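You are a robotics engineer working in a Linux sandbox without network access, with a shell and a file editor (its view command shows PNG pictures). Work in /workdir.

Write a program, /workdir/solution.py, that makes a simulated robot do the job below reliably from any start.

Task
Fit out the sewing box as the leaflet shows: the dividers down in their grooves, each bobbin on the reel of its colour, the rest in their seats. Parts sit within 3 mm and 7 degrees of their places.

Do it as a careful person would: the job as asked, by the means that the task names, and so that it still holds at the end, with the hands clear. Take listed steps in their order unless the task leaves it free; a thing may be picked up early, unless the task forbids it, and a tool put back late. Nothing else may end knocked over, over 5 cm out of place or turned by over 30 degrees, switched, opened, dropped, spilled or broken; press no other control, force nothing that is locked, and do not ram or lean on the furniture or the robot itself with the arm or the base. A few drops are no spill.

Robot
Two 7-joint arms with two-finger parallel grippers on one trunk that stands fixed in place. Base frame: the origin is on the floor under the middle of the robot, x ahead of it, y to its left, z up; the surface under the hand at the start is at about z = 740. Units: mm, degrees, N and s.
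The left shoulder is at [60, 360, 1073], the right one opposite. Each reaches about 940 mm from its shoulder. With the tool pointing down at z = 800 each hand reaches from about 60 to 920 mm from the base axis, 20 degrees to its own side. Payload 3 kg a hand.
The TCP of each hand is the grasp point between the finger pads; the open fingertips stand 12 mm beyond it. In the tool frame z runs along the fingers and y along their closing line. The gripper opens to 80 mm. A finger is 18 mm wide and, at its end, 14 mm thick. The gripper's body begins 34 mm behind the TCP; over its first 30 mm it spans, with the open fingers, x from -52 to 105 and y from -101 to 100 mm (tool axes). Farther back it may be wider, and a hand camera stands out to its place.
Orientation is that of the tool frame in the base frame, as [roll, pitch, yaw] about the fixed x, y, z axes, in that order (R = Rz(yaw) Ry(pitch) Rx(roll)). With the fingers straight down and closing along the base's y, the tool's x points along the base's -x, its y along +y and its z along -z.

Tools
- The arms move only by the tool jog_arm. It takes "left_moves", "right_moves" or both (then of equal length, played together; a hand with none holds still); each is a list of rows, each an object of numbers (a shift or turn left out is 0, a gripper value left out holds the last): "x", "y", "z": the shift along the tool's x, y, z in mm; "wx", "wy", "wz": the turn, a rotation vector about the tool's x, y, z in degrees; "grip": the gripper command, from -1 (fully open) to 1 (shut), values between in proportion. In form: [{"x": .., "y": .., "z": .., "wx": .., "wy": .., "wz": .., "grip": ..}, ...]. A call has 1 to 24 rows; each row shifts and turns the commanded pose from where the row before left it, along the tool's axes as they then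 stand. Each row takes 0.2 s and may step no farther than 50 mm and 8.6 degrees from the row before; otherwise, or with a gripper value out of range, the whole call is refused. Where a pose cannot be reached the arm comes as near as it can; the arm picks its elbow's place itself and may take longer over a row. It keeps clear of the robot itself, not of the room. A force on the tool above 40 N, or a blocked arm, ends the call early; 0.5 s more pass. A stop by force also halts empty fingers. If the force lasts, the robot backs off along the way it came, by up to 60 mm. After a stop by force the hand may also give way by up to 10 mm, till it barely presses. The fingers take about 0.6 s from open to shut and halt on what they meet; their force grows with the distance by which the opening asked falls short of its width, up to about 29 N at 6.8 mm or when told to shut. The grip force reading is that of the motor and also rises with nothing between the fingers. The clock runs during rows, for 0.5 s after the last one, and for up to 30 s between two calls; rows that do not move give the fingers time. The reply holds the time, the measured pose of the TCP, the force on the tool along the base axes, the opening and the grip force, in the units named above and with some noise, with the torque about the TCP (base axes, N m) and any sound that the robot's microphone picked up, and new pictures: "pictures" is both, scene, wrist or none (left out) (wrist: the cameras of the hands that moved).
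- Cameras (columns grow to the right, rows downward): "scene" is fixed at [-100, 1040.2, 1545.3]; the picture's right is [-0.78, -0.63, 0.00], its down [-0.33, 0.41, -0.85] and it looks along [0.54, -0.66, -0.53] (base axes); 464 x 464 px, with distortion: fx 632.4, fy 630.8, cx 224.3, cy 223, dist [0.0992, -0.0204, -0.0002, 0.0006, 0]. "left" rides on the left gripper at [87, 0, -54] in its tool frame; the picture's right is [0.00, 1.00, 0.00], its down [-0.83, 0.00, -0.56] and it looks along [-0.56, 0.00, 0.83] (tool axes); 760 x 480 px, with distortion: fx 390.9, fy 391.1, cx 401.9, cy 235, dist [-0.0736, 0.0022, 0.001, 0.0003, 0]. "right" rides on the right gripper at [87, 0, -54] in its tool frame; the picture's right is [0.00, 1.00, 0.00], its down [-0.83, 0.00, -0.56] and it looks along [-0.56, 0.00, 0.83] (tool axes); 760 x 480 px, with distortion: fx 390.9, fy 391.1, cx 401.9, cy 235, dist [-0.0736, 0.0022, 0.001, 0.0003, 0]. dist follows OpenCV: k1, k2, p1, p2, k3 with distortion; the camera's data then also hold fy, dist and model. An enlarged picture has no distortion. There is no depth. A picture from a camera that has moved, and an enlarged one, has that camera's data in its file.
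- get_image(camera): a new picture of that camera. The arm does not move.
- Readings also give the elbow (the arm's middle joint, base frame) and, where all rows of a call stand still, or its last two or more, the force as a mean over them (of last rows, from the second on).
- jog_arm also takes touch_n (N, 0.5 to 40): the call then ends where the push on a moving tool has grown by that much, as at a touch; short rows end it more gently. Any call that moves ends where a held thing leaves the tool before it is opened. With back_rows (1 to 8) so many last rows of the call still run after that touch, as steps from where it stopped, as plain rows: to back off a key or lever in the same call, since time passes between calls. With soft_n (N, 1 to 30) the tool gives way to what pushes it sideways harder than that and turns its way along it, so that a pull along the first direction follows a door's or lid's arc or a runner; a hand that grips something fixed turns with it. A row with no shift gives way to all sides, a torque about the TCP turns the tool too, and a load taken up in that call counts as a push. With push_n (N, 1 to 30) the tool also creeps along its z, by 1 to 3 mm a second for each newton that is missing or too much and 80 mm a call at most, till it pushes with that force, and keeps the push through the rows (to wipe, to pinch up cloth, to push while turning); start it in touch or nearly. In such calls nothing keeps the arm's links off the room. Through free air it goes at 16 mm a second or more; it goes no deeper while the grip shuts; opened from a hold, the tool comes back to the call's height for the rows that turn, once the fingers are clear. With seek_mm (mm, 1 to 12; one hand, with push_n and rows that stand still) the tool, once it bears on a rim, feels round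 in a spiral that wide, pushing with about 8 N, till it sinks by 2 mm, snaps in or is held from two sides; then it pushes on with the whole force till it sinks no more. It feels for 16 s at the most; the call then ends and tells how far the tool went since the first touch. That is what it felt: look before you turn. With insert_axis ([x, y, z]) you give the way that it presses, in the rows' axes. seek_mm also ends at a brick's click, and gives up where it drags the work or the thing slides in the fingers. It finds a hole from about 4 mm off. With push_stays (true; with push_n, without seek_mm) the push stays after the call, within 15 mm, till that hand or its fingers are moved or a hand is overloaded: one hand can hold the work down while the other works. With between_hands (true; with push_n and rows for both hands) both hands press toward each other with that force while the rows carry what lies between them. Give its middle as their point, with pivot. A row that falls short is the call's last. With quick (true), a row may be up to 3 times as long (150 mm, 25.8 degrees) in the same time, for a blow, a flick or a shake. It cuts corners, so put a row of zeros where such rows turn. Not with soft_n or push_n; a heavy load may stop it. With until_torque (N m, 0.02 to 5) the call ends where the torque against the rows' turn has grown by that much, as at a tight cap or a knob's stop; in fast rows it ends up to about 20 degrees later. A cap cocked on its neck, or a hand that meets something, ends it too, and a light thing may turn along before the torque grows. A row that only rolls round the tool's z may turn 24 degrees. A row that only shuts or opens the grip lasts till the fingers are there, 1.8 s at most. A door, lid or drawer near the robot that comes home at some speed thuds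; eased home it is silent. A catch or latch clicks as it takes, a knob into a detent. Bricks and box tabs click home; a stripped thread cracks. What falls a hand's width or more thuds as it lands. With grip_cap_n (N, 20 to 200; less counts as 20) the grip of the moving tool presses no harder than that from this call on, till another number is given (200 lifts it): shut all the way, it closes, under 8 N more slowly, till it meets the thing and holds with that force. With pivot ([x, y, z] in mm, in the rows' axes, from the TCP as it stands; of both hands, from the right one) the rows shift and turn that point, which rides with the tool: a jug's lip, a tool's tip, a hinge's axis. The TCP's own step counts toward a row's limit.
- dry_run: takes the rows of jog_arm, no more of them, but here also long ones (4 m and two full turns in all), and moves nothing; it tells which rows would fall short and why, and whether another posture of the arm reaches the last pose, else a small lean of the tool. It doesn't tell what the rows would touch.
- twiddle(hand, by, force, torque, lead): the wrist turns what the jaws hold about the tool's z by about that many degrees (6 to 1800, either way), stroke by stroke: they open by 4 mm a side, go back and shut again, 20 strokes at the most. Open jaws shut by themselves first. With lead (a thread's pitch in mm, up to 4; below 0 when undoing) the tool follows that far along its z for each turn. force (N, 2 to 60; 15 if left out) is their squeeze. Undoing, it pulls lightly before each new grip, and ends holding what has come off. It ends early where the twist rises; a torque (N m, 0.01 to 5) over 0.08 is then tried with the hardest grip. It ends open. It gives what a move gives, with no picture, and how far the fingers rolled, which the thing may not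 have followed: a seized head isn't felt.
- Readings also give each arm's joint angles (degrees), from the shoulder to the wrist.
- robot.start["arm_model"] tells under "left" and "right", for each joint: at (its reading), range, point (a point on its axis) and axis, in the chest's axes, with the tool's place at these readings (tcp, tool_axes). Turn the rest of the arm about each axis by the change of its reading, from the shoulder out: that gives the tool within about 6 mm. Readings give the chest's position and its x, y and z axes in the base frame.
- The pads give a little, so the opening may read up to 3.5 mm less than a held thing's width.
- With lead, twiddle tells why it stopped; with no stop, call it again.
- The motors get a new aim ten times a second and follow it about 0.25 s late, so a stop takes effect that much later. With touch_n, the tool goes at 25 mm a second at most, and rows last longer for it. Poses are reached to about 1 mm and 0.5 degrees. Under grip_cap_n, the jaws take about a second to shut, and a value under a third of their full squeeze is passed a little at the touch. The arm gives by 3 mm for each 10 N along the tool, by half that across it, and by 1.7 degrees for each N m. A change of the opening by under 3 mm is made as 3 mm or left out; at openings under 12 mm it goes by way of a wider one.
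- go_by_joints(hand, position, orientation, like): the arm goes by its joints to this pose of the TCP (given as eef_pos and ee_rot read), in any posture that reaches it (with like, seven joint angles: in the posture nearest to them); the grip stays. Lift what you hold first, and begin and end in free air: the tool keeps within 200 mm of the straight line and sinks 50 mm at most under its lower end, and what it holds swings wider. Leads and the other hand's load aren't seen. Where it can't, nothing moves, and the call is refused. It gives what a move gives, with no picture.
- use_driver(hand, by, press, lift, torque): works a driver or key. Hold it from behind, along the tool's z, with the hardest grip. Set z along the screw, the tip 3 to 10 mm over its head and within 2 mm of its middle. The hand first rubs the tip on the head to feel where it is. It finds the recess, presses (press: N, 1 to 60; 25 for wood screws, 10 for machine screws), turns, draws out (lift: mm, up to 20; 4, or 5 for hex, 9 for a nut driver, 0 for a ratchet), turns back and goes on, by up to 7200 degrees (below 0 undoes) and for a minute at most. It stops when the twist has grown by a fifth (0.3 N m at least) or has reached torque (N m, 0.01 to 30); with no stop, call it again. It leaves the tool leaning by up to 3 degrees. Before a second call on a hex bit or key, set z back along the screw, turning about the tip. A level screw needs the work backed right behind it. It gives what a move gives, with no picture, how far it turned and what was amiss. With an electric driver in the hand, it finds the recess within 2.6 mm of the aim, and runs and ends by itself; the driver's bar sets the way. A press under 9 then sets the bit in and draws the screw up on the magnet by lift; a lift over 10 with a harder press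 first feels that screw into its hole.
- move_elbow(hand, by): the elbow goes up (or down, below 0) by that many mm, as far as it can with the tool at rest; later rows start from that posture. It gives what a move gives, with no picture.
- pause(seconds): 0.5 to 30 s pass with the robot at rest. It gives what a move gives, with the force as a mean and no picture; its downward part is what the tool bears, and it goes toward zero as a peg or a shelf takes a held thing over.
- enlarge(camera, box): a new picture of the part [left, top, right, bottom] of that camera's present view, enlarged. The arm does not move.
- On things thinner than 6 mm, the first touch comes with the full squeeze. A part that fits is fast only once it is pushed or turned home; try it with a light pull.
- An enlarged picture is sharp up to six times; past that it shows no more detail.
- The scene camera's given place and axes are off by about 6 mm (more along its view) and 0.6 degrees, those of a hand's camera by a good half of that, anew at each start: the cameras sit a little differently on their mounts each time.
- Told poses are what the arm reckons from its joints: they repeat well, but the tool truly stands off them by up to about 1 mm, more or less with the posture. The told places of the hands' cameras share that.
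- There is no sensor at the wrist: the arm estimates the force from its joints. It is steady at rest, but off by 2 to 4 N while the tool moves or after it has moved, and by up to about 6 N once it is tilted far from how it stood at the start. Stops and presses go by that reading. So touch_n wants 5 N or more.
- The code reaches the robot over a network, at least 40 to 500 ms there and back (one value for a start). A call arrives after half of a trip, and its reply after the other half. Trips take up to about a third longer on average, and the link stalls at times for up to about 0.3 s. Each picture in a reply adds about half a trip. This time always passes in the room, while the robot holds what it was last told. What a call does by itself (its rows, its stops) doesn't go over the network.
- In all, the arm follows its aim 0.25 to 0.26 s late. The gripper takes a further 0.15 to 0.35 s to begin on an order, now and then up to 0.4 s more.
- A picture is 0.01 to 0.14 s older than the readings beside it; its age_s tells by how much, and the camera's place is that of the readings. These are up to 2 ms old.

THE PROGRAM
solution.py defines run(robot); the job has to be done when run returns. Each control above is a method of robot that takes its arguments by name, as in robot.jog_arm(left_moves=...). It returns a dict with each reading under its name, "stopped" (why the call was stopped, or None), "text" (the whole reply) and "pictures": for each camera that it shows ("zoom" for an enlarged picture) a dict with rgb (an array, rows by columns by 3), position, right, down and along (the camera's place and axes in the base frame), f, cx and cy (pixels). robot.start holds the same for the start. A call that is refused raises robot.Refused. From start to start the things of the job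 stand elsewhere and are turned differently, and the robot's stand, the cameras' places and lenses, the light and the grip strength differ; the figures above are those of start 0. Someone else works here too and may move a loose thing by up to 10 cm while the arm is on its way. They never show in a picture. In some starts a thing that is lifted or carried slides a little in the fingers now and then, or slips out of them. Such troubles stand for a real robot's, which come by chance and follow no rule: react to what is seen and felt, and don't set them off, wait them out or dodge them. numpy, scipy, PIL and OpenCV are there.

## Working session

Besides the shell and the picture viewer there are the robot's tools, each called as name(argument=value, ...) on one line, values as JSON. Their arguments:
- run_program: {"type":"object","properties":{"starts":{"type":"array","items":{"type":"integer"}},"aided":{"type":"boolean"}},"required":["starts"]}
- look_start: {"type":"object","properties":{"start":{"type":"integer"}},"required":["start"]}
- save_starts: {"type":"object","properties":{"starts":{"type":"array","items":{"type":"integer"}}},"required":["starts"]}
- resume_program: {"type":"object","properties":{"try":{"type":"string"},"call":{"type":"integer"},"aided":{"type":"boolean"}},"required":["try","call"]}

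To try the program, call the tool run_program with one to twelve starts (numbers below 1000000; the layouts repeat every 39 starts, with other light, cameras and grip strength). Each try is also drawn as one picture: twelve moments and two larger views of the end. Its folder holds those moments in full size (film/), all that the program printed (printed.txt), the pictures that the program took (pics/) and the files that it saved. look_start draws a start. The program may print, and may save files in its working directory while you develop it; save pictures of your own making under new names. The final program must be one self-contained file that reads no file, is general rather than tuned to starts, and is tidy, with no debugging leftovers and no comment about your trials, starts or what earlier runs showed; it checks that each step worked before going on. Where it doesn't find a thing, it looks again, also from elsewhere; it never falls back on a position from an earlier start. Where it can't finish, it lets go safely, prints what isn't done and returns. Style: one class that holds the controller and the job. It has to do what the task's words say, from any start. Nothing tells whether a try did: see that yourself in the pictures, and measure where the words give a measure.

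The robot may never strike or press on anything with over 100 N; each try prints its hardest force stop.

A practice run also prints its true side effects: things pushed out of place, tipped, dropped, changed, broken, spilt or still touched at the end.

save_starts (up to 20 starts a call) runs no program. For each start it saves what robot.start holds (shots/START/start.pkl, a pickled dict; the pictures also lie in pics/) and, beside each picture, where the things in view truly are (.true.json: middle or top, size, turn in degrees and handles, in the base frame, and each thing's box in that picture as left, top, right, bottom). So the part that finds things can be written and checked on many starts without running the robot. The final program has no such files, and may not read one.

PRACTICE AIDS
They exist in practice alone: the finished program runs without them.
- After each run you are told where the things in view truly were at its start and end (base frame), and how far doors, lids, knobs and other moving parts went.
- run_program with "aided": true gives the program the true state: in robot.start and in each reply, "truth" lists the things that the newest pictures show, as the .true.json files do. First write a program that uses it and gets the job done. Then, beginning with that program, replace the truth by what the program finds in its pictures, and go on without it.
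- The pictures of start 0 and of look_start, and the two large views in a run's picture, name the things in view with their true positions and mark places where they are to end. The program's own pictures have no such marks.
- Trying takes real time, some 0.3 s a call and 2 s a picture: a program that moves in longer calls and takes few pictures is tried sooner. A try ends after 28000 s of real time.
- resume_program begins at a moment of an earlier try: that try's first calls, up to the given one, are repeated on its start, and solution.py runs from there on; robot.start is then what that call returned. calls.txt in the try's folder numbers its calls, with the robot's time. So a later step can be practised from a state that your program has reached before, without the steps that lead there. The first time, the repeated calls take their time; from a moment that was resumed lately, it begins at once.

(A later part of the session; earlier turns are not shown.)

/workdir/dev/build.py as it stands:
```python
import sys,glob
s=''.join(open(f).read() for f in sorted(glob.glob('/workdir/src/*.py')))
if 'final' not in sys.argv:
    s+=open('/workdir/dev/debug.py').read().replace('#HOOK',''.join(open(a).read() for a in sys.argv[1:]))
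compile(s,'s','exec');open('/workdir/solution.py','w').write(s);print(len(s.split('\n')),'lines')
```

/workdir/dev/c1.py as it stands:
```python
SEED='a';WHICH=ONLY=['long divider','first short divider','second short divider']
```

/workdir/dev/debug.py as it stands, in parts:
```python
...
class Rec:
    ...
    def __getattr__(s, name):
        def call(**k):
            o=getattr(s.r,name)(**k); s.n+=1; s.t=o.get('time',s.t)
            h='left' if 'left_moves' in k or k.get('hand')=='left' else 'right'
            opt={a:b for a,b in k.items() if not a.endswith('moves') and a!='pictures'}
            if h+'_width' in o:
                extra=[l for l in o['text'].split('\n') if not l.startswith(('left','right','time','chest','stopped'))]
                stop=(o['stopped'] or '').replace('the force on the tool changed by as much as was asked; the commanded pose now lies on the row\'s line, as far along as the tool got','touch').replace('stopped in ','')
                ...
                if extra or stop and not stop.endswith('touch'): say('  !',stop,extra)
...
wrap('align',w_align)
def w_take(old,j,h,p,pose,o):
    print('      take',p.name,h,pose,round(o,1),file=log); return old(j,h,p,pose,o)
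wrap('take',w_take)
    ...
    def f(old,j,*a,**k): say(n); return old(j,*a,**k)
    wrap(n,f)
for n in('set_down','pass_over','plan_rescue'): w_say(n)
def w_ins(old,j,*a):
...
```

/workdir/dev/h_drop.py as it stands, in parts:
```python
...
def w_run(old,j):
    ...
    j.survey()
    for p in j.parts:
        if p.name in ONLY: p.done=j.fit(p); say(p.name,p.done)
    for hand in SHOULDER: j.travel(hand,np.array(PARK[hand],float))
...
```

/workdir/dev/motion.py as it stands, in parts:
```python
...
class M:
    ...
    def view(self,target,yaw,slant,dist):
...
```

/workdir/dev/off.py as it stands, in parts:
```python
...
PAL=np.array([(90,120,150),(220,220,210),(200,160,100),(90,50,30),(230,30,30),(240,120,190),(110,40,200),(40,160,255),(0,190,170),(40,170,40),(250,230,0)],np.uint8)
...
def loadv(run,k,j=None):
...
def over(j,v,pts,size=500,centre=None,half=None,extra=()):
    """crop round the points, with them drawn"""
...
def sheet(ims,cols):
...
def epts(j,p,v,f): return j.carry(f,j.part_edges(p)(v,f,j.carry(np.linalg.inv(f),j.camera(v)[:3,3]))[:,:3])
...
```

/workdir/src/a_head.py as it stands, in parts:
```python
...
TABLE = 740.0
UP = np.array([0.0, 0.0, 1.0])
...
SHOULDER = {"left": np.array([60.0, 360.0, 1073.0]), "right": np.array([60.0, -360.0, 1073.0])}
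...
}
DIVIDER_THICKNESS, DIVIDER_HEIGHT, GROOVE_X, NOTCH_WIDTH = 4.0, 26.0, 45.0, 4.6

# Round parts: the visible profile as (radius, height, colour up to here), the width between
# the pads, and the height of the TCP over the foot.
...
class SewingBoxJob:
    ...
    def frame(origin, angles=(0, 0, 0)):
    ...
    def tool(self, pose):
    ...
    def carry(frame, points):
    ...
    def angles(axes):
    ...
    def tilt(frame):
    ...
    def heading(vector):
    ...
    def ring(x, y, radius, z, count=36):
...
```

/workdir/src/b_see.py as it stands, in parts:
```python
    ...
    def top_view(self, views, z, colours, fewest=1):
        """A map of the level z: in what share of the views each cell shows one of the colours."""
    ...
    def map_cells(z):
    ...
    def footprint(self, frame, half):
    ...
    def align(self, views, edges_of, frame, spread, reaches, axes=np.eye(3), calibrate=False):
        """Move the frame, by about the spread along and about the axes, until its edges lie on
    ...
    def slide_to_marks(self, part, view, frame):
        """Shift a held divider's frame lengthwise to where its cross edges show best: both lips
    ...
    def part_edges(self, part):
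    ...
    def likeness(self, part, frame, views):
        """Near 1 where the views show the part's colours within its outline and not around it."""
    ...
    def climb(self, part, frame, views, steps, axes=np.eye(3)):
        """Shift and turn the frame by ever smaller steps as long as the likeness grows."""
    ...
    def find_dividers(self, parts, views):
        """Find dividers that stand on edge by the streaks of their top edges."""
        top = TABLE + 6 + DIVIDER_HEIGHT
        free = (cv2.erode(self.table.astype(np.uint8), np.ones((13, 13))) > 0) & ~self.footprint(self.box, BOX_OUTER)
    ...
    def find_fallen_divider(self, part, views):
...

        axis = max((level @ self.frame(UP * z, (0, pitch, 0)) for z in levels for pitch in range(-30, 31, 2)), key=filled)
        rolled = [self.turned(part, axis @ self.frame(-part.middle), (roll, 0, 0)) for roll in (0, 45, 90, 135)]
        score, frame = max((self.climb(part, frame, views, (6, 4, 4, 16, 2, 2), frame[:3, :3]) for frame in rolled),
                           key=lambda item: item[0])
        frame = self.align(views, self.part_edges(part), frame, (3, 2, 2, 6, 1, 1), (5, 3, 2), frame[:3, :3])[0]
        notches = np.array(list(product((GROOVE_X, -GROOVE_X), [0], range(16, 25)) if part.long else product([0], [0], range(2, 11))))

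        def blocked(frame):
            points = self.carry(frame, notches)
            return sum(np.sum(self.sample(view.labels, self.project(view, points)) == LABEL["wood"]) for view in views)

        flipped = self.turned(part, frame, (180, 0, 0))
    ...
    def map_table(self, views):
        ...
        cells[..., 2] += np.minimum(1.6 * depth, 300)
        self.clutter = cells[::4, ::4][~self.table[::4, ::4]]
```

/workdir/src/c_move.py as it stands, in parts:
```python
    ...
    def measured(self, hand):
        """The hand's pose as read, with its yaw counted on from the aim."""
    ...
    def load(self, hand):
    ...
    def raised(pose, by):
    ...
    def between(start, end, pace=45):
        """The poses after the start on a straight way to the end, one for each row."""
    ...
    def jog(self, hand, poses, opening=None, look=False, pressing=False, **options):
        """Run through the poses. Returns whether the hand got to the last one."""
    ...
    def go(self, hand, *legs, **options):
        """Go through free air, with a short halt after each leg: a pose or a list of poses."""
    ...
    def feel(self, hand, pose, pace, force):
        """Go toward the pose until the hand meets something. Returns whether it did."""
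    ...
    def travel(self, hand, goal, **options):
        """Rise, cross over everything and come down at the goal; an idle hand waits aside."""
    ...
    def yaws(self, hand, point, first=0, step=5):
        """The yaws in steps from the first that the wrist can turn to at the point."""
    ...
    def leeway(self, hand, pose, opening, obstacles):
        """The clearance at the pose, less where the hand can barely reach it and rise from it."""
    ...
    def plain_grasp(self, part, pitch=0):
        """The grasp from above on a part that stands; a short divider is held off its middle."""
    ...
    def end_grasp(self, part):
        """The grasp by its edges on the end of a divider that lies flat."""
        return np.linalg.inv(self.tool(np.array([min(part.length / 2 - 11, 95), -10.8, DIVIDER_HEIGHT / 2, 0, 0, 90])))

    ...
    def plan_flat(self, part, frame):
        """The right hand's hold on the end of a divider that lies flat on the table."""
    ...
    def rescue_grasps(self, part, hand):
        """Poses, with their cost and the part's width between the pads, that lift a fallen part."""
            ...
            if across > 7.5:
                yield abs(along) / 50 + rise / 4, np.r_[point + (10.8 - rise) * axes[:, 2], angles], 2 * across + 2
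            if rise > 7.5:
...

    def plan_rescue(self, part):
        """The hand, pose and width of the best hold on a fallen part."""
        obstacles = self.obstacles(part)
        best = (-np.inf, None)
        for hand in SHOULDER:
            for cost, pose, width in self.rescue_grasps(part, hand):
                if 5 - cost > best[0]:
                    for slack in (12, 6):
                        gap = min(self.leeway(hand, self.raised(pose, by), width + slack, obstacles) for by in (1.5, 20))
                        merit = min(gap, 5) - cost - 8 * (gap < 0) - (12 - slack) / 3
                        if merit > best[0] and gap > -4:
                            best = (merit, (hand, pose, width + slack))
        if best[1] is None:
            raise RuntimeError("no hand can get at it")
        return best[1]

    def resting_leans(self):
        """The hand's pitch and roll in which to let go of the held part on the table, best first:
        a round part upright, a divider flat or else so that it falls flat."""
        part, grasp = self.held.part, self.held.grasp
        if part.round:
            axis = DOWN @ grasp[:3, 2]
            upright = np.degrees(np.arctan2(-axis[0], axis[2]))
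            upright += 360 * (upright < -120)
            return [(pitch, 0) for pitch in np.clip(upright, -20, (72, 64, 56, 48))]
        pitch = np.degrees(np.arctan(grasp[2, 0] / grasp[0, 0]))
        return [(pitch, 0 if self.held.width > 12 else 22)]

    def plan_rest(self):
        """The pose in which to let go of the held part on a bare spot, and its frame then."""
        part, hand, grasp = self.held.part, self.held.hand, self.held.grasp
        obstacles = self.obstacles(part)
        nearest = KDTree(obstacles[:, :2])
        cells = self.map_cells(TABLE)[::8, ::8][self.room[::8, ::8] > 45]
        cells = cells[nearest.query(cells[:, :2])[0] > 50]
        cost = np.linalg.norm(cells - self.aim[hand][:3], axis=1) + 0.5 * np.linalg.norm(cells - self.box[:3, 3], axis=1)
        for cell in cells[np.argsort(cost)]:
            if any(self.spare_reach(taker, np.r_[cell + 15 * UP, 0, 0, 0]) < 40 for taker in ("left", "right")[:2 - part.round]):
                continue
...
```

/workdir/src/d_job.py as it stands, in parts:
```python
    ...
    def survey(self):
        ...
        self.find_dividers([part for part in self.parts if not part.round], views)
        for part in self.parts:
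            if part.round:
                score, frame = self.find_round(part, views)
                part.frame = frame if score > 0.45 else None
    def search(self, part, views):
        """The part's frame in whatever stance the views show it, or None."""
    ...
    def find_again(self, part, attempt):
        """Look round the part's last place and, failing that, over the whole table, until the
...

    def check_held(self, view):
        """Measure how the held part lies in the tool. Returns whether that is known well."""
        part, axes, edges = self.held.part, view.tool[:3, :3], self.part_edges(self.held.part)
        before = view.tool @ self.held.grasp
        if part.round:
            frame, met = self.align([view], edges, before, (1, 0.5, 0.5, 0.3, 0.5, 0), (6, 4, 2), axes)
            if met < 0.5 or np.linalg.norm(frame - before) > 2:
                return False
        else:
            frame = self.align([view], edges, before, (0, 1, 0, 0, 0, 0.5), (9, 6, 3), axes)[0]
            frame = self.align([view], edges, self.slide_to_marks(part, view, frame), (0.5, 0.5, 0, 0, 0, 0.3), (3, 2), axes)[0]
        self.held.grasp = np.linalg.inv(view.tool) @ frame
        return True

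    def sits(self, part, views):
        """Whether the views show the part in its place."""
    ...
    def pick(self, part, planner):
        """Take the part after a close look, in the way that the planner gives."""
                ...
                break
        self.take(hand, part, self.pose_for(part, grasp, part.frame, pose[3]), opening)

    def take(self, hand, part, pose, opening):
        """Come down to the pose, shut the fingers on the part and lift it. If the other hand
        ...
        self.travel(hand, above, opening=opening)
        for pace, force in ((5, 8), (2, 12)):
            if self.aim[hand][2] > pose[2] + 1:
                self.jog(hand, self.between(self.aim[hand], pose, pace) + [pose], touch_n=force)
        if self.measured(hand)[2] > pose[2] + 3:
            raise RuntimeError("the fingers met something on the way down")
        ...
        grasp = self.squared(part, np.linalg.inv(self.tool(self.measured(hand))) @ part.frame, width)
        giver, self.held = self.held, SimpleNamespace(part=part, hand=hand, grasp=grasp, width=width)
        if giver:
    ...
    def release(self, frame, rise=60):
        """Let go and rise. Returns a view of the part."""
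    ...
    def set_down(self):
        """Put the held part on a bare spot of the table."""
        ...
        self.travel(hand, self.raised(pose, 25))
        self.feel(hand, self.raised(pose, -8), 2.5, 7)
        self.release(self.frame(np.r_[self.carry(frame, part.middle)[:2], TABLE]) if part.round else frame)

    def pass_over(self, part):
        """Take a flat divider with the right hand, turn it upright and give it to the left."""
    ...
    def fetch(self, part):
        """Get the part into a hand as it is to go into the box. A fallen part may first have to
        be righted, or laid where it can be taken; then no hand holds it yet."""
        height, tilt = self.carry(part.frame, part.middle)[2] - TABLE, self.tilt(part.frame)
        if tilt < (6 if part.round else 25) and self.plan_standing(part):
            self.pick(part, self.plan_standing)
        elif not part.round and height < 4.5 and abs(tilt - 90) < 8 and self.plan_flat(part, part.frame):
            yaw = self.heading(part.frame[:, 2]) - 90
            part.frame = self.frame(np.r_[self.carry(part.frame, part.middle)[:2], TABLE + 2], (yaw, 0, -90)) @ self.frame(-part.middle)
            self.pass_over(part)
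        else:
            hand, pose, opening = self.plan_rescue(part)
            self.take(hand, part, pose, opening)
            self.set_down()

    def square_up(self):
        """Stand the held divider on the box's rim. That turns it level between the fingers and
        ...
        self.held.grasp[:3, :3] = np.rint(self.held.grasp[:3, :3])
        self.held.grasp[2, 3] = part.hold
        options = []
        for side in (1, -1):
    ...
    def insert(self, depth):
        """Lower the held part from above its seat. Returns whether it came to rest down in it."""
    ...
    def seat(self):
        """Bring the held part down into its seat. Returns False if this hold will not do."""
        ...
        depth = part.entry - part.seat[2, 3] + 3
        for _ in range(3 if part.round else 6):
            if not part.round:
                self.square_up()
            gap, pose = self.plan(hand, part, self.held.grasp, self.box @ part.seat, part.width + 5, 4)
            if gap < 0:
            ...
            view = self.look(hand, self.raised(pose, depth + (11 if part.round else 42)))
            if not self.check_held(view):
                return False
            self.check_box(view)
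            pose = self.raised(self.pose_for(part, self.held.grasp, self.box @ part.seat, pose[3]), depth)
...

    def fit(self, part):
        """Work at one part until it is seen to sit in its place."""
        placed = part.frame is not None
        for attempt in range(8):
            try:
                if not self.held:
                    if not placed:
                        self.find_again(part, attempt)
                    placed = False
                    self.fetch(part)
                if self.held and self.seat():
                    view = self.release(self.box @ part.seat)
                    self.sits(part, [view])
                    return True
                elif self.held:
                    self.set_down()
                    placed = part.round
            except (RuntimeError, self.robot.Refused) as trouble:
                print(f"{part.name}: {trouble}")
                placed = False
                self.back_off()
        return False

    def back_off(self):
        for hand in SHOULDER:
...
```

```bash
cd /workdir; sed -i "s/l.startswith(('left','right','time','chest','stopped'))/l.startswith(('left','right','time','chest','stopped','stops so far'))/" dev/debug.py; grep -v "^#.* t[0-9]\|align\|stops so far.*\]$" runs/020_start0/log.txt | cut -c1-130 | head -70; grep "40 N\|force" runs/020_start0/log.txt | grep -v "^#.*  \['stops\|!  \[\|touch" | cut -c1-260
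```

```text
    survey [470.6  194.3  739.72   0.     0.   -35.19] []
===== long divider 18
      take long divider left [692.34 483.23 770.     3.57   0.     0.  ] 18.0
    DROP long divider 0.98
    found long divider [537. 281. 743.] tilt 77 true [537.0, 281.0, 742.0] 90
    plan_rescue
    found long divider [537. 281. 744.] tilt 75 true [537.0, 281.0, 742.0] 90
    plan_rescue
    found long divider [537. 281. 744.] tilt 76 true [537.0, 281.0, 742.0] 90
    plan_rescue
    found long divider [537. 281. 744.] tilt 75 true [537.0, 281.0, 742.0] 90
    plan_rescue
    found long divider [537. 281. 743.] tilt 77 true [537.0, 281.0, 742.0] 90
    plan_rescue
    found long divider [537. 281. 744.] tilt 76 true [537.0, 281.0, 742.0] 90
    plan_rescue
    found long divider [537. 281. 744.] tilt 76 true [537.0, 281.0, 742.0] 90
    plan_rescue
    long divider False 142 s
    long divider False
===== first short divider 49
      take first short divider left [677.06 410.04 770.     3.56   0.     0.  ] 18.0
    DROP first short divider 0.15
      !  ['heard: thud']
    found first short divider [684. 363. 742.] tilt 80 true [684.0, 363.0, 742.0] 90
    plan_rescue
      take first short divider left [ 620.36  353.49  751.53 -171.62   -0.52    0.  ] 39.6
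    set_down
    found first short divider [420.  60. 743.] tilt 101 true [420.0, 60.0, 742.0] 90
    plan_rescue
      take first short divider right [365.42  91.71 751.77 149.66  -0.74   0.  ] 39.5
    set_down
    found first short divider [401.  60. 744.] tilt 101 true [401.0, 60.0, 742.0] 90
    plan_rescue
      take first short divider left [ 378.2    81.91  752.25 -224.76   -0.6     0.  ] 39.5
    set_down
    found first short divider [400.  59. 743.] tilt 100 true [400.0, 59.0, 742.0] 90
    plan_rescue
      take first short divider left [ 366.58   92.74  751.84 -224.66   -0.86    0.  ] 39.6
    set_down
    found first short divider [419.  60. 742.] tilt 80 true [419.0, 60.0, 742.0] 90
    plan_rescue
      take first short divider left [ 419.35   59.64  750.06 -210.18   -0.32    0.  ] 39.6
    set_down
    found first short divider [419.  60. 742.] tilt 80 true [420.0, 60.0, 742.0] 90
    plan_rescue
      take first short divider left [ 364.12   91.44  750.91 -209.78   -0.49    0.  ] 39.6
    set_down
    found first short divider [420.  60. 742.] tilt 80 true [420.0, 60.0, 742.0] 90
    plan_rescue
      take first short divider left [ 365.25   91.62  751.45 -210.19   -0.56    0.  ] 39.6
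    set_down
    first short divider False 296 s
    first short divider False
===== second short divider 145
      take second short divider left [674.76 445.96 770.     3.53   0.     0.  ] 18.0
    DROP second short divider 0.31
    found second short divider [690. 377. 749.] tilt 69 true [681.0, 378.0, 742.0] 90
    plan_rescue
      take second short divider left [ 691.12  377.5   754.62 -178.6   -10.94    0.  ] 38.2
    found second short divider [681. 378. 743.] tilt 101 true [681.0, 378.0, 742.0] 90
    plan_rescue
      take second short divider left [ 616.4   377.71  751.76 -179.81   -0.62    0.  ] 39.5
    set_down
    found second short divider [680.  40. 742.] tilt 79 true [680.0, 40.0, 742.0] 90
    plan_rescue
      take second short divider left [ 694.46   93.81  750.52 -104.64    0.08    0.  ] 39.5
    set_down
    found second short divider [659.  60. 743.] tilt 79 true [659.0, 60.0, 742.0] 90
    plan_rescue
      ! row 10 (left hand): the force on the tool passed its limit at 40 N (the readings are from after the stop); the commanded pose is now the measured one ['stops so far: 1, the hardest at 40 N']
      ! row 10 (left hand): the force on the tool passed its limit at 40 N (the readings are from after the stop); the commanded pose is now the measured one ['stops so far: 2, the hardest at 40 N']
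      ! row 10 (left hand): the force on the tool passed its limit at 40 N (the readings are from after the stop); the commanded pose is now the measured one ['stops so far: 3, the hardest at 40 N']
```

```bash
cd /workdir; grep -B3 -A3 "passed its limit" runs/020_start0/log.txt | grep "^#" | cut -c1-150 | head -14; ls runs/020_start0/v1[45]*; grep -A12 "DROP second" runs/020_start0/log.txt | cut -c1-140
```

```text
#88 t343.6 l n21  p[378.4, 82.2, 796.8] r[-179.8, 0.6, -45.0] F[1.7, 1.9, -1.3] T[-0.34, 0.15, 0.03] w39.9  
#89 t346.3 l n10 {'touch_n': 8} p[378.5, 82.2, 752.7] r[-179.9, 0.7, -45.0] F[0.1, -1.5, 0.5] T[0.21, -0.08, 0.09] w39.9 row 10 (left hand): the force
#90 t347.6 l n1  p[378.7, 82.2, 752.3] r[-179.9, 0.6, -44.9] F[1.7, -1.0, 0.1] T[0.04, 0.07, 0.08] w24.8  ['stops so far: 1, the hardest at 40 N']
#91 t348.6 l n2  p[378.5, 81.8, 797.0] r[-179.9, 0.6, -45.0] F[1.4, -0.1, -0.7] T[-0.14, 0.19, 0.05] w24.8  ['stops so far: 1, the hardest at 40 N']
#100 t380.9 l n21  p[366.8, 93.0, 796.8] r[-179.9, 0.7, -44.6] F[1.5, 0.9, -0.2] T[-0.03, 0.14, -0.13] w39.6  ['stops so far: 1, the hardest at 40 N']
#101 t383.7 l n10 {'touch_n': 8} p[366.7, 92.9, 752.6] r[-179.9, 0.7, -44.6] F[1.5, 0.3, -1.1] T[-0.03, 0.07, 0.11] w39.6 row 10 (left hand): the forc
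#102 t385.0 l n1  p[366.7, 92.8, 752.6] r[-179.9, 0.7, -44.6] F[1.3, 0.2, -1.1] T[-0.01, 0.06, 0.1] w24.8  ['stops so far: 2, the hardest at 40 N']
#103 t386.0 l n2  p[366.5, 92.3, 796.5] r[-179.9, 0.9, -44.7] F[2.5, 1.2, -2.1] T[-0.21, 0.16, -0.09] w24.8  ['stops so far: 2, the hardest at 40 N']
#181 t617.8 l n11  p[694.9, 94.2, 795.1] r[179.9, 0.2, 75.5] F[1.1, 1.3, -0.1] T[-0.19, 0.0, 0.02] w39.9  ['stops so far: 2, the hardest at 40 N']
#182 t620.4 l n10 {'touch_n': 8} p[694.7, 93.6, 752.2] r[-180.0, 0.1, 75.5] F[1.9, -1.0, 2.6] T[0.16, 0.18, -0.06] w39.9 row 10 (left hand): the force
#183 t621.5 l n2 {'touch_n': 12} p[694.7, 93.6, 752.2] r[-180.0, 0.1, 75.5] F[0.9, -0.4, 5.7] T[0.19, 0.19, -0.06] w40.3  ['stops so far: 3, the harde
#184 t622.7 l n1  p[694.7, 93.2, 752.2] r[-180.0, 0.1, 75.5] F[0.2, -0.3, 3.3] T[0.01, 0.07, 0.02] w24.8  ['stops so far: 3, the hardest at 40 N']
runs/020_start0/v145.pkl
runs/020_start0/v147.pkl
runs/020_start0/v157.pkl
runs/020_start0/v158.pkl
runs/020_start0/v159.pkl
    DROP second short divider 0.31
#154 t526.0 l n3  p[641.8, 338.1, 853.7] r[-179.9, 0.3, -160.4] F[0.9, 1.2, -1.6] T[-0.07, -0.01, -0.08] w15.5  ['stops so far: 2, the harde
      !  ['stops so far: 2, the hardest at 40 N']
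#155 t527.2 l n1  p[641.7, 337.6, 853.7] r[-179.9, 0.3, -160.6] F[1.6, 0.3, -0.8] T[0.03, 0.03, -0.1] w21.4  ['stops so far: 2, the hardest 
      !  ['stops so far: 2, the hardest at 40 N']
#156 t528.7 l n4  p[641.8, 337.7, 923.5] r[-179.9, 0.3, -160.6] F[1.8, 0.2, -3.0] T[-0.11, 0.12, -0.05] w21.4  ['stops so far: 2, the hardes
      !  ['stops so far: 2, the hardest at 40 N']
#157 t532.5 l n13  p[620.6, 275.0, 991.0] r[179.7, -9.9, -112.2] F[2.4, -0.9, 0.0] T[0.04, 0.3, -0.16] w79.9  ['stops so far: 2, the hardest
      !  ['stops so far: 2, the hardest at 40 N']
#158 t536.3 l n15  p[576.0, 336.3, 990.7] r[180.0, -9.7, 177.8] F[1.7, -2.0, -1.1] T[0.26, 0.06, 0.01] w79.9  ['stops so far: 2, the hardest
      !  ['stops so far: 2, the hardest at 40 N']
#159 t540.0 l n15  p[618.5, 398.8, 990.8] r[-179.9, -9.8, 107.9] F[0.3, 0.2, 1.0] T[-0.11, 0.04, 0.15] w79.9  ['stops so far: 2, the hardest
      !  ['stops so far: 2, the hardest at 40 N']
```

```bash
cd /workdir; cat > dev/t12.py <<'E'
import sys;sys.path.insert(0,'/workdir/dev')
from off import *
o=[]
for spec in sys.argv[1:]:
    run,k,name=spec.split(':');ks=[int(f[-7:-4]) for f in sorted(glob.glob(f'/workdir/runs/{run}/v*.pkl')) if int(f[-7:-4])>=int(k)][:3]
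    j,v=loadv(run,ks[0]);vs=[v]+[loadv(run,k,j)[1] for k in ks[1:]];p=[q for q in j.parts if name in q.name][0]
    t=time.time();f=j.search(p,vs)
    if f is None: print(run,'none');f=j.frame(np.r_[p.frame[:2,3],TABLE])
    print(run,round(j.likeness(p,f,vs),2),j.carry(f,p.middle),j.angles(f),round(time.time()-t,1))
    o+=[over(j,v,epts(j,p,v,f)[::2],380) for v in vs]
    v.rgb=PAL[v.labels];o.append(over(j,v,epts(j,p,v,f)[::2],380))
sheet(o,4)
E
ls runs/020_start0/v02*;python3 dev/t12.py 020_start0:157:second 020_start0:28:long
```

```text
runs/020_start0/v029.pkl
020_start0 0.56 [689.67 377.46 748.68] [-178.6   -10.94  -68.83] 3.2
020_start0 0.76 [536.68 281.18 742.84] [148.85  -0.04 -77.39] 2.9
```

View /workdir/pics/a.png

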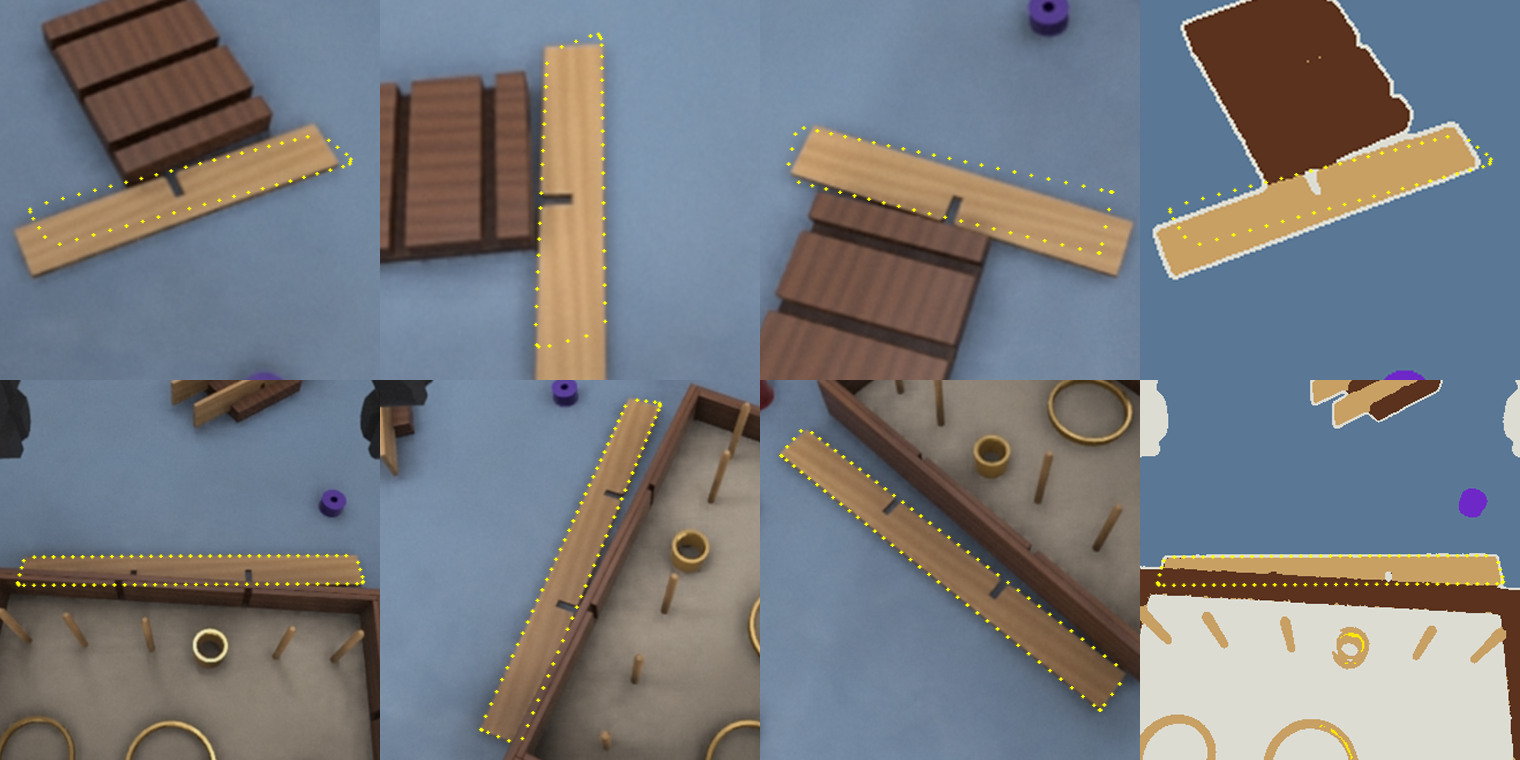

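```bash
cd /workdir; cat > dev/ed.py <<'E'
def sub(f,a,b,n=1):
    s=open(f).read(); assert s.count(a)>=1,(f,a); open(f,'w').write(s.replace(a,b) if n==0 else s.replace(a,b,n))
def cut(f,a,b,new):
    s=open(f).read(); i=s.index(a); k=s.index(b,i) if b else len(s); open(f,'w').write(s[:i]+new+s[k:])
A,B,C,D=['/workdir/src/'+x for x in('a_head.py','b_see.py','c_move.py','d_job.py')]
G='/workdir/dev/debug.py'
E
PYTHONPATH=dev python3 - <<'E'
from ed import *
cut(B,"        axis = max((level @","        notches = np.array",'''        axis = max((level @ self.frame(UP * z, (0, pitch, 0)) for z in levels for pitch in range(-30, 31, 2)), key=filled)
        starts = [axis @ self.frame(0, (0, 0, roll)) for roll in (0, 45, 90, 135)] + [level @ self.frame(UP * levels[0], (0, 0, 90))]
        fits = []
        for frame in starts:
            frame = frame @ self.frame(-part.middle)
            for reaches in ((12, 8, 5), (4, 3, 2)):
                frame = self.climb(part, frame, views, (6, 4, 4, 16, 2, 2), frame[:3, :3])[1]
                frame = self.align(views, self.part_edges(part), frame, (3, 2, 2, 4, 1, 1), reaches, frame[:3, :3])[0]
            fits.append((self.likeness(part, frame, views), frame))
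        score, frame = max(fits, key=lambda item: item[0])
''')
sub(B,'''        self.clutter = cells[::4, ::4][~self.table[::4, ::4]]
''','''        self.clutter = cells[::4, ::4][~self.table[::4, ::4]]

    def map_rack(self, views):
        """Note the dark wood round the dividers as a low obstacle."""
        near = [self.footprint(part.frame, (60, 22)) for part in self.parts if not part.round and part.frame is not None]
        rack = (self.top_view(views, TABLE + RACK_TOP, ["walnut"]) > 0.4) & np.any(near, axis=0)
        self.clutter = np.vstack([self.clutter, self.map_cells(TABLE + RACK_TOP)[::2, ::2][rack[::2, ::2]]])
''')
sub(A,"DIVIDER_THICKNESS, DIVIDER_HEIGHT, GROOVE_X, NOTCH_WIDTH = 4.0, 26.0, 45.0, 4.6\n","DIVIDER_THICKNESS, DIVIDER_HEIGHT, GROOVE_X, NOTCH_WIDTH = 4.0, 26.0, 45.0, 4.6\nRACK_SLOT, RACK_TOP = 6.0, 15.0\n")
sub(B,"top = TABLE + 6 + DIVIDER_HEIGHT","top = TABLE + RACK_SLOT + DIVIDER_HEIGHT")
sub(D,'''        for part in self.parts:
            if part.round:
                score''','''        self.map_rack(views)
        for part in self.parts:
            if part.round:
                score''')
sub(C,"-10.8, DIVIDER_HEIGHT / 2","-11, DIVIDER_HEIGHT / 2")
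sub(C,"""                yield abs(along) / 50 + rise / 4, np.r_[point + (10.8 - rise) * axes[:, 2], angles], 2 * across + 2""",
"""                tip = np.maximum(point + (11 - rise) * axes[:, 2], (0, -np.inf, TABLE + 13))
                yield abs(along) / 50 + rise / 4, np.r_[tip, angles], 2 * across + 2""")
cut(C,"    def plan_rescue","    def resting_leans",'''    def plan_rescue(self, part):
        """The hand, pose and opening of the best hold on a fallen part, or None."""
        obstacles = self.obstacles(part)
        best = (-np.inf, None)
        for hand in SHOULDER:
            for cost, pose, width in self.rescue_grasps(part, hand):
                for slack in (12, 6):
                    if 5 - cost - (12 - slack) / 3 > best[0]:
                        gap = min(self.leeway(hand, self.raised(pose, by), width + slack, obstacles) for by in (1.5, 20))
                        merit = min(gap, 5) - cost - (12 - slack) / 3
                        if merit > best[0] and gap > 0:
                            best = (merit, (hand, pose, width + slack))
        return best[1]

    def plan_drag(self, part):
        """The hand, pose and shift with which shut fingertips slide a part into the open."""
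        obstacles = self.obstacles(part)
        points = self.carry(part.frame, part.hull)
        nearest = KDTree(obstacles[obstacles[:, 2] > points[:, 2].min() + 3, :2])

        def room(shift):
            gaps = [nearest.query((points + share * shift)[:, :2])[0] for share in np.linspace(0.1, 1, 10)]
            return np.mean(np.minimum(np.min(gaps, axis=1), 30)) - 50 * np.mean(np.less(gaps, 3))

        shift = max(np.vstack([self.ring(0, 0, distance, 0, 24) for distance in (15, 45)]), key=room)
        top = self.carry(part.frame, part.middle) + UP * (12 + part.width / 2)
        options = []
        for hand in SHOULDER:
            for yaw in self.yaws(hand, top, 0, 10):
                poses = [np.r_[top + share * shift, yaw, 0, 0] for share in (0, 0.5, 1)]
                gap = min(self.leeway(hand, pose, 0, obstacles) for pose in poses)
                options.append((min(gap, 5) - abs(yaw) / 200, hand, poses[0], shift))
        merit, *plan = max(options, key=lambda option: option[0])
        if merit < -4:
            raise RuntimeError("no hand can get at it")
        return plan

''')
sub(D,'''        elif not part.round and height < 4.5 and abs(tilt - 90) < 8 and self.plan_flat(part, part.frame):
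            yaw = self.heading(part.frame[:, 2]) - 90
            part.frame = self.frame(np.r_[self.carry(part.frame, part.middle)[:2], TABLE + 2], (yaw, 0, -90)) @ self.frame(-part.middle)
            self.pass_over(part)
        else:
            hand, pose, opening = self.plan_rescue(part)
            self.take(hand, part, pose, opening)
            self.set_down()
''','''        elif flat and self.plan_flat(part, part.frame):
            self.pass_over(part)
        elif plan := self.plan_rescue(part):
            self.take(part, *plan)
            self.set_down()
        else:
            self.drag(*self.plan_drag(part))
''')
sub(D,'''        height, tilt = self.carry(part.frame, part.middle)[2] - TABLE, self.tilt(part.frame)
        if tilt < (6''','''        middle = self.carry(part.frame, part.middle)
        flat = not part.round and middle[2] < TABLE + 5.5
        if flat:
            along = part.frame[:3, 0] * np.sign(np.cross(part.frame[:3, 0], part.frame[:3, 2])[2])
            part.frame = self.frame(np.r_[middle[:2], TABLE + 2], (self.heading(along), 0, -90)) @ self.frame(-part.middle)
        if self.tilt(part.frame) < (6''')
sub(D,"def take(self, hand, part, pose, opening)","def take(self, part, hand, pose, opening)")
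sub(D,"self.take(hand, part, self.pose_for","self.take(part, hand, self.pose_for")
sub(G,"def w_take(old,j,h,p,pose,o):","def w_take(old,j,p,h,pose,o):");sub(G,"return old(j,h,p,pose,o)","return old(j,p,h,pose,o)")
sub(G,"('set_down','pass_over','plan_rescue')","('set_down','pass_over','drag')")
sub(D,'''        for pace, force in ((5, 8), (2, 12)):
            if self.aim[hand][2] > pose[2] + 1:
                self.jog(hand, self.between(self.aim[hand], pose, pace) + [pose], touch_n=force)
''','''        near = self.raised(pose, 5)
        if not self.jog(hand, self.between(above, near, 5) + self.between(near, pose, 1.3) + [pose], touch_n=8):
            self.feel(hand, pose, 1.3, 12)
''')
sub(D,"self.feel(hand, self.raised(pose, -8), 2.5, 7)","self.feel(hand, self.raised(pose, -8), 1.5, 7)")
sub(D,'''    def pass_over''','''    def drag(self, hand, pose, shift):
        self.travel(hand, self.raised(pose, 30), opening=0)
        self.feel(hand, self.raised(pose, -4), 1.5, 7)
        self.jog(hand, self.between(self.aim[hand], self.aim[hand] + np.r_[shift, 0, 0, 0], 5), push_n=7)
        self.go(hand, self.raised(self.measured(hand), 50))

    def pass_over''')
# square up only on evidence
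cut(D,"    def check_held","    def sits",'''    def check_held(self, view):
        """Measure how the held part lies in the tool. Returns whether it lies about as before."""
        part, axes, edges = self.held.part, view.tool[:3, :3], self.part_edges(self.held.part)
        before = view.tool @ self.held.grasp
        if part.round:
            frame, met = self.align([view], edges, before, (1, 0.5, 0.5, 0.3, 0.5, 0), (6, 4, 2), axes)
        else:
            frame = self.align([view], edges, before, (0, 1, 0, 0, 0, 0.5), (9, 6, 3), axes)[0]
            frame = self.slide_to_marks(part, view, frame)
            frame, met = self.align([view], edges, frame, (0.5, 0.5, 0, 0, 0, 0.3), (3, 2), axes)
        self.held.grasp = np.linalg.inv(view.tool) @ frame
        return met > 0.5 and np.linalg.norm(frame - before) < (2 if part.round else 1.3)

''')
sub(D,'''        for _ in range(3 if part.round else 6):
            if not part.round:
                self.square_up()
''','''        for attempt in range(3 if part.round else 6):
            if attempt and not part.round:
                self.square_up()
''')
sub(D,'''            if not self.check_held(view):
                return False
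''','''            if not self.check_held(view) and (part.round or not attempt):
                if part.round:
                    return False
                continue
''')
sub(D,"        self.held.grasp[2, 3] = part.hold\n","        self.held.grasp[:, 3] = self.plain_grasp(part)[:, 3]\n")
E
python3 dev/t12.py 020_start0:157:second 020_start0:28:long; python3 dev/build.py dev/h_drop.py dev/c1.py
```

```text
020_start0 0.88 [680.56 378.09 743.02] [-179.32   -0.7   -79.52] 5.3
020_start0 0.76 [536.69 281.17 743.02] [148.85  -0.05 -76.53] 5.4
1433 lines
```

run_program(starts=[0], aided=true)

```text
start 0: the program ran to its end; ended at 508 s after 158 calls; force stops 0; side effects: none; picture: runs/021_start0/film.png
truly, at the start (base frame, mm): sewing box middle [471.0, 194.0, 774.0], turned -35.0 degrees; long divider middle [693.0, 483.0, 759.0], turned 4.0 degrees; short divider middle [695.0, 447.0, 759.0], turned 4.0 degrees; short divider middle [698.0, 411.0, 759.0], turned 4.0 degrees; red cotton reel middle [693.0, 174.0, 760.0], turned -11.0 degrees; red bobbin middle [832.0, -180.0, 746.0], turned 47.0 degrees; yellow cotton reel middle [364.0, -42.0, 760.0], turned 55.0 degrees; yellow bobbin middle [504.0, -216.0, 746.0], turned -144.0 degrees; green cotton reel middle [516.0, -66.0, 760.0], turned -149.0 degrees; green bobbin middle [788.0, 157.0, 746.0], turned -129.0 degrees; blue cotton reel middle [777.0, 215.0, 760.0], turned -106.0 degrees; blue bobbin middle [560.0, -138.0, 746.0], turned -90.0 degrees; purple cotton reel middle [678.0, -245.0, 760.0], turned -7.0 degrees; purple bobbin middle [673.0, 272.0, 746.0], turned 84.0 degrees; needle tube middle [742.0, 38.0, 772.0], turned 68.0 degrees; round tape measure middle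 [640.0, -155.0, 750.0], turned -127.0 degrees
truly, at the end (base frame, mm): sewing box middle [471.0, 194.0, 774.0], turned -35.0 degrees; long divider middle [471.0, 194.0, 765.0], turned -35.0 degrees; short divider middle [508.0, 169.0, 765.0], turned -125.0 degrees; short divider middle [434.0, 220.0, 765.0], turned 55.0 degrees; red cotton reel middle [693.0, 174.0, 760.0], turned -11.0 degrees; red bobbin middle [832.0, -180.0, 746.0], turned 47.0 degrees; yellow cotton reel middle [364.0, -42.0, 760.0], turned 55.0 degrees; yellow bobbin middle [504.0, -216.0, 746.0], turned -144.0 degrees; green cotton reel middle [516.0, -66.0, 760.0], turned -149.0 degrees; green bobbin middle [788.0, 157.0, 746.0], turned -129.0 degrees; blue cotton reel middle [777.0, 215.0, 760.0], turned -106.0 degrees; blue bobbin middle [560.0, -138.0, 746.0], turned -90.0 degrees; purple cotton reel middle [678.0, -245.0, 760.0], turned -7.0 degrees; purple bobbin middle [673.0, 272.0, 746.0], turned 84.0 degrees; needle tube middle [742.0, 38.0, 772.0], turned 68.0 degrees; round tape measure middle [640.0, -155.0, 750.0], turned -127.0 degrees
#18 survey [470.57 194.31 739.78   0.     0.   -35.19] []
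#25 DROP long divider 0.98
long divider: dropped
#31 found long divider [507. 237. 778.] tilt 6 true [508.0, 237.0, 778.0] 6
#35 set_down
#43 found long divider [673.  25. 742.] tilt 79 true [673.0, 25.0, 742.0] 90
#47 set_down
#54 found long divider [420.  -0. 743.] tilt 79 true [420.0, 0.0, 742.0] 90
#54 pass_over
#75 insert failed
#84 long divider True
#90 DROP first short divider 0.15
first short divider: dropped
#96 found first short divider [683. 401. 767.] tilt 0 true [683.0, 401.0, 768.0] 0
#107 first short divider True
#114 DROP second short divider 0.31
second short divider: dropped
#120 found second short divider [683. 375. 742.] tilt 80 true [683.0, 375.0, 742.0] 90
#124 set_down
#132 found second short divider [420.  60. 742.] tilt 101 true [420.0, 60.0, 742.0] 90
#132 pass_over
#156 second short divider True
#158 end 507.6 cpu 55
```

```bash
cd /workdir; cp -r src src_v3; awk '/^#55 /,/^#84 /' runs/021_start0/log.txt | cut -c1-125 | sed 's/ T\[.*\] w/ w/'; ls runs/021_start0/v0[567]*; ls runs/021_start0/film
```

```text
#55 t214.7 l n21  p[399.8, 519.6, 1050.7] r[179.9, -0.3, -180.0] F[0.7, 0.3, 0.3] w79.9  
#56 t219.8 r n21  p[408.7, 18.2, 873.2] r[-180.0, 0.1, -60.4] F[-0.5, -1.6, 0.6] w60.1  
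      align pinpoint [-0.65 -0.22  0.   -0.    0.   -0.17] 0.97
      take long divider right [372.98  82.02 753.   119.75   0.     0.  ] 40.0
#57 t222.8 r n9  p[372.2, 81.7, 798.3] r[-180.0, 0.0, -60.4] F[-0.3, -1.6, 1.0] w39.9  
#58 t226.2 r n14 {'touch_n': 8} p[373.1, 82.2, 753.4] r[-180.0, 0.0, -60.4] F[-0.8, -1.4, 1.1] w39.9  
#59 t227.4 r n1  p[373.2, 82.2, 753.5] r[-180.0, 0.0, -60.4] F[-0.8, -1.4, 1.0] w24.8  
#60 t228.5 r n2  p[373.0, 82.0, 799.1] r[179.9, 0.1, -60.4] F[-0.1, 1.1, -0.1] w24.8  
#61 t233.6 r n22  p[575.0, 48.4, 933.6] r[-180.0, 0.2, -179.7] F[-0.1, 0.6, -0.9] w24.8  
#62 t236.6 r n12  p[575.5, 48.5, 934.6] r[89.7, 0.1, 179.9] F[-1.4, 0.9, -2.9] w24.8  
#63 t241.7 l n20  p[405.7, 60.4, 1065.4] r[179.9, 0.0, -179.9] F[2.4, 0.7, -1.5] w60.1  
      align pinpoint [-0.51 -0.17  0.   -0.    0.    0.07] 0.89
      take long divider left [479.94  59.94 945.49  -0.03  -0.1    0.  ] 18.0
#64 t245.0 l n10  p[479.8, 60.3, 990.7] r[179.9, 0.0, -179.9] F[0.5, 1.1, 0.0] w17.8  
#65 t248.5 l n14 {'touch_n': 8} p[480.1, 60.1, 945.8] r[179.9, -0.1, -179.9] F[1.4, -0.4, 0.1] w17.8  
#66 t249.5 l n1  p[480.1, 60.1, 945.8] r[179.9, 0.0, -179.9] F[1.5, -0.5, 0.0] w3.3  
#67 t250.7 r n1  p[575.3, 48.8, 934.3] r[89.8, 0.1, 180.0] F[-1.4, 1.3, -3.0] w40.9  
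#68 t252.2 r n4  p[574.7, -71.0, 934.0] r[89.9, 0.1, 179.9] F[-2.5, 1.4, -3.1] w40.9  
#69 t253.2 l n2  p[480.4, 60.2, 991.3] r[180.0, 0.1, -179.9] F[3.0, 1.0, -2.0] w3.3  
#70 t257.4 r n18  p[401.5, -419.7, 1051.8] r[-179.9, -0.2, 179.9] F[-0.6, -0.1, 1.3] w40.9  
#71 t260.5 l n12  p[470.8, 195.0, 847.5] r[179.7, 0.0, 144.7] F[2.3, 0.8, -1.0] w3.3  
      true [-1.11  0.64  0.2 ] 0
      align check_held [ 0.   -0.04 -0.   -0.    0.    0.13] 0.67
      align check_held [ 0.02  0.03  0.    0.    0.   -0.02] 0.92
      fit True [ 0.62 -0.    0.   -0.    0.    0.11]
      align check_box [-0.35  0.16  0.    0.    0.    0.03] 0.98
#72 t261.7 l n2  p[470.7, 194.4, 804.1] r[179.7, 0.0, 144.7] F[1.2, 1.9, 0.6] w3.3  
#73 t263.1 l n4  p[471.0, 194.0, 804.9] r[-179.8, -0.1, 144.7] F[-0.4, 1.2, -0.5] w3.3  
#74 t267.9 l n21  p[470.9, 194.0, 799.0] r[-179.9, 0.2, 144.8] F[-1.8, 3.7, 2.5] w3.3  
#75 t270.0 l n13 {'touch_n': 8} p[470.3, 194.2, 789.3] r[180.0, 0.1, 144.8] F[0.0, 3.9, 0.0] w3.3 row 7 
      insert False from [ 0.13 -0.02 28.81 -0.2  -0.   -0.24] to [-0.48 -0.17 13.21 -0.   -0.2  -0.14]
    insert failed
#76 t272.6 l n10  p[425.2, 128.6, 831.6] r[-180.0, -0.1, 144.8] F[-0.3, -0.8, 0.8] w3.3  
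#77 t277.1 l n24 {'touch_n': 12} p[425.5, 128.2, 802.5] r[-179.9, -0.4, 144.9] F[1.0, 0.8, -0.6] w3.3 ro
      squared 0.6
#78 t279.7 l n10  p[469.8, 194.7, 847.1] r[180.0, 0.2, 144.9] F[1.5, -0.4, -0.8] w3.3  
      true [-1.34  0.11 -0.81] 1
      align check_held [ 0.   -0.03  0.    0.    0.    0.09] 0.98
      align check_held [-0.02 -0.01  0.   -0.    0.    0.01] 0.98
      fit True [ 0.08 -0.04  0.    0.    0.    0.11]
      align check_box [ 0.16 -0.12  0.    0.    0.   -0.02] 0.98
#79 t280.9 l n2  p[469.3, 194.7, 805.1] r[-180.0, 0.3, 144.8] F[1.0, 0.3, -0.1] w3.3  
#80 t282.3 l n4  p[470.1, 194.2, 805.6] r[-180.0, 0.2, 144.8] F[-0.2, -0.3, -0.3] w3.3  
#81 t287.1 l n21  p[470.3, 194.0, 799.0] r[-180.0, 0.4, 144.8] F[0.4, 2.2, -0.5] w3.3  
#82 t290.5 l n13 {'touch_n': 8} p[470.1, 194.5, 776.1] r[180.0, -0.2, 144.8] F[2.0, 0.2, -0.1] w3.3 row 1
      insert True from [-0.14 -0.32 28.9   0.   -0.2  -0.12] to [-0.48 -0.07 -0.6  -0.    0.2  -0.12]
#83 t292.1 l n1  p[470.2, 194.4, 776.1] r[180.0, -0.1, 144.8] F[1.8, 0.3, 0.1] w12.5  
#84 t293.3 l n3  p[470.1, 194.3, 836.0] r[180.0, -0.1, 144.8] F[2.6, 0.7, -1.4] w12.5  
runs/021_start0/v051.pkl
runs/021_start0/v052.pkl
runs/021_start0/v053.pkl
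runs/021_start0/v054.pkl
runs/021_start0/v056.pkl
runs/021_start0/v063.pkl
runs/021_start0/v071.pkl
runs/021_start0/v078.pkl
00_0s.png
01_28s.png
02_49s.png
03_87s.png
04_108s.png
05_149s.png
06_183s.png
07_242s.png
08_287s.png
09_362s.png
10_432s.png
11_508s.png
```

```bash
cd /workdir; python3 -c "
from PIL import Image
import pickle,cv2
a=Image.open('runs/021_start0/film/07_242s.png').convert('RGB');a.thumbnail((600,480))
b=Image.fromarray(cv2.imdecode(pickle.load(open('runs/021_start0/v063.pkl','rb'))[1]['rgb'],1)).rotate(180)
o=Image.new('RGB',(a.width+760,480));o.paste(a,(0,0));o.paste(b,(a.width,0));o.save('pics/a.png')"; grep -h "insert False\|insert True" runs/01[89]*/log.txt runs/021*/log.txt | grep " 2[89]\.[0-9 ]" | wc -l
```

```text
18
```

View /workdir/pics/a.png

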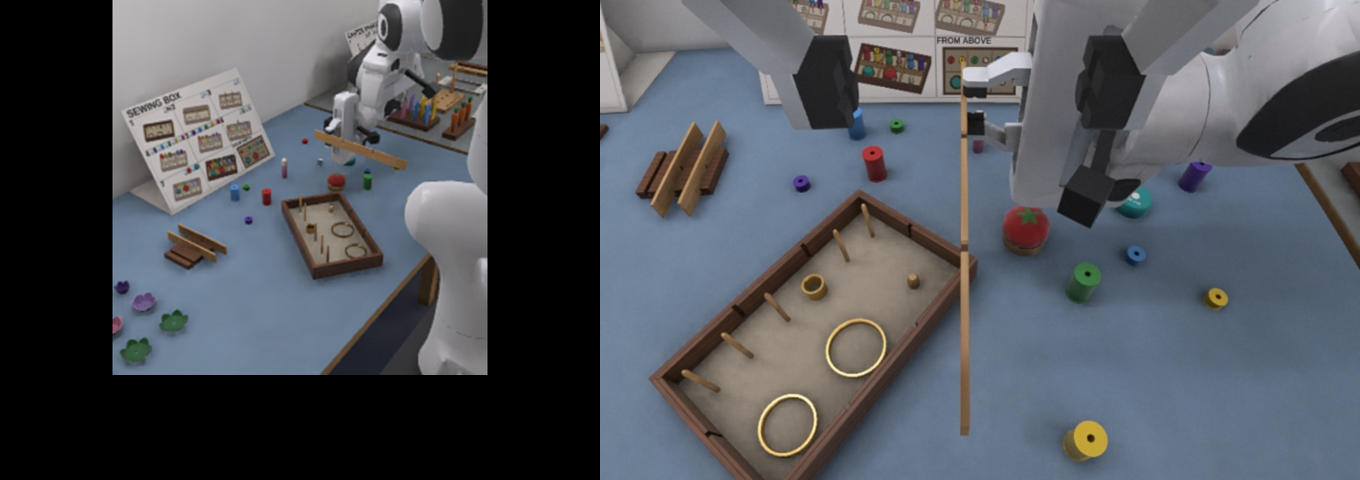

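```bash
cd /workdir; PYTHONPATH=dev python3 - <<'E'
from ed import *
sub(D,"SimpleNamespace(part=part, hand=hand, grasp=grasp, width=width)","SimpleNamespace(part=part, hand=hand, grasp=grasp, width=width, ready=False)")
sub(D,'''            self.pick(part, self.plan_standing)
''','''            self.pick(part, self.plan_standing)
            self.held.ready = True
''')
sub(D,'''            self.pass_over(part)
''','''            self.pass_over(part)
            self.held.ready = True
''')
sub(D,'''            self.take(part, *plan)
            self.set_down()
''','''            self.take(part, *plan)
''')
cut(D,"    def fit(self","    def back_off",'''    def fit(self, part):
        """Work at one part until it is seen to sit in its place."""
        known = part.frame is not None
        for attempt in range(10):
            try:
                if not self.held:
                    if not known:
                        self.find_again(part, attempt)
                    known = False
                    self.fetch(part)
                if self.held and self.held.ready and self.seat():
                    view = self.release(self.box @ part.seat)
                    self.sits(part, [view])
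                    return True
                if self.held:
                    stood = part.round and self.held.ready
                    self.set_down()
                    known = stood
            except (RuntimeError, self.robot.Refused) as trouble:
                print(f"{part.name}: {trouble}")
                self.back_off()
        return False

''')
E
sed -i "s/j.fit(p); say(p.name,p.done)/j.fit(p)/" dev/h_drop.py
python3 dev/build.py dev/h_drop.py dev/c1.py
```

```text
1434 lines
```

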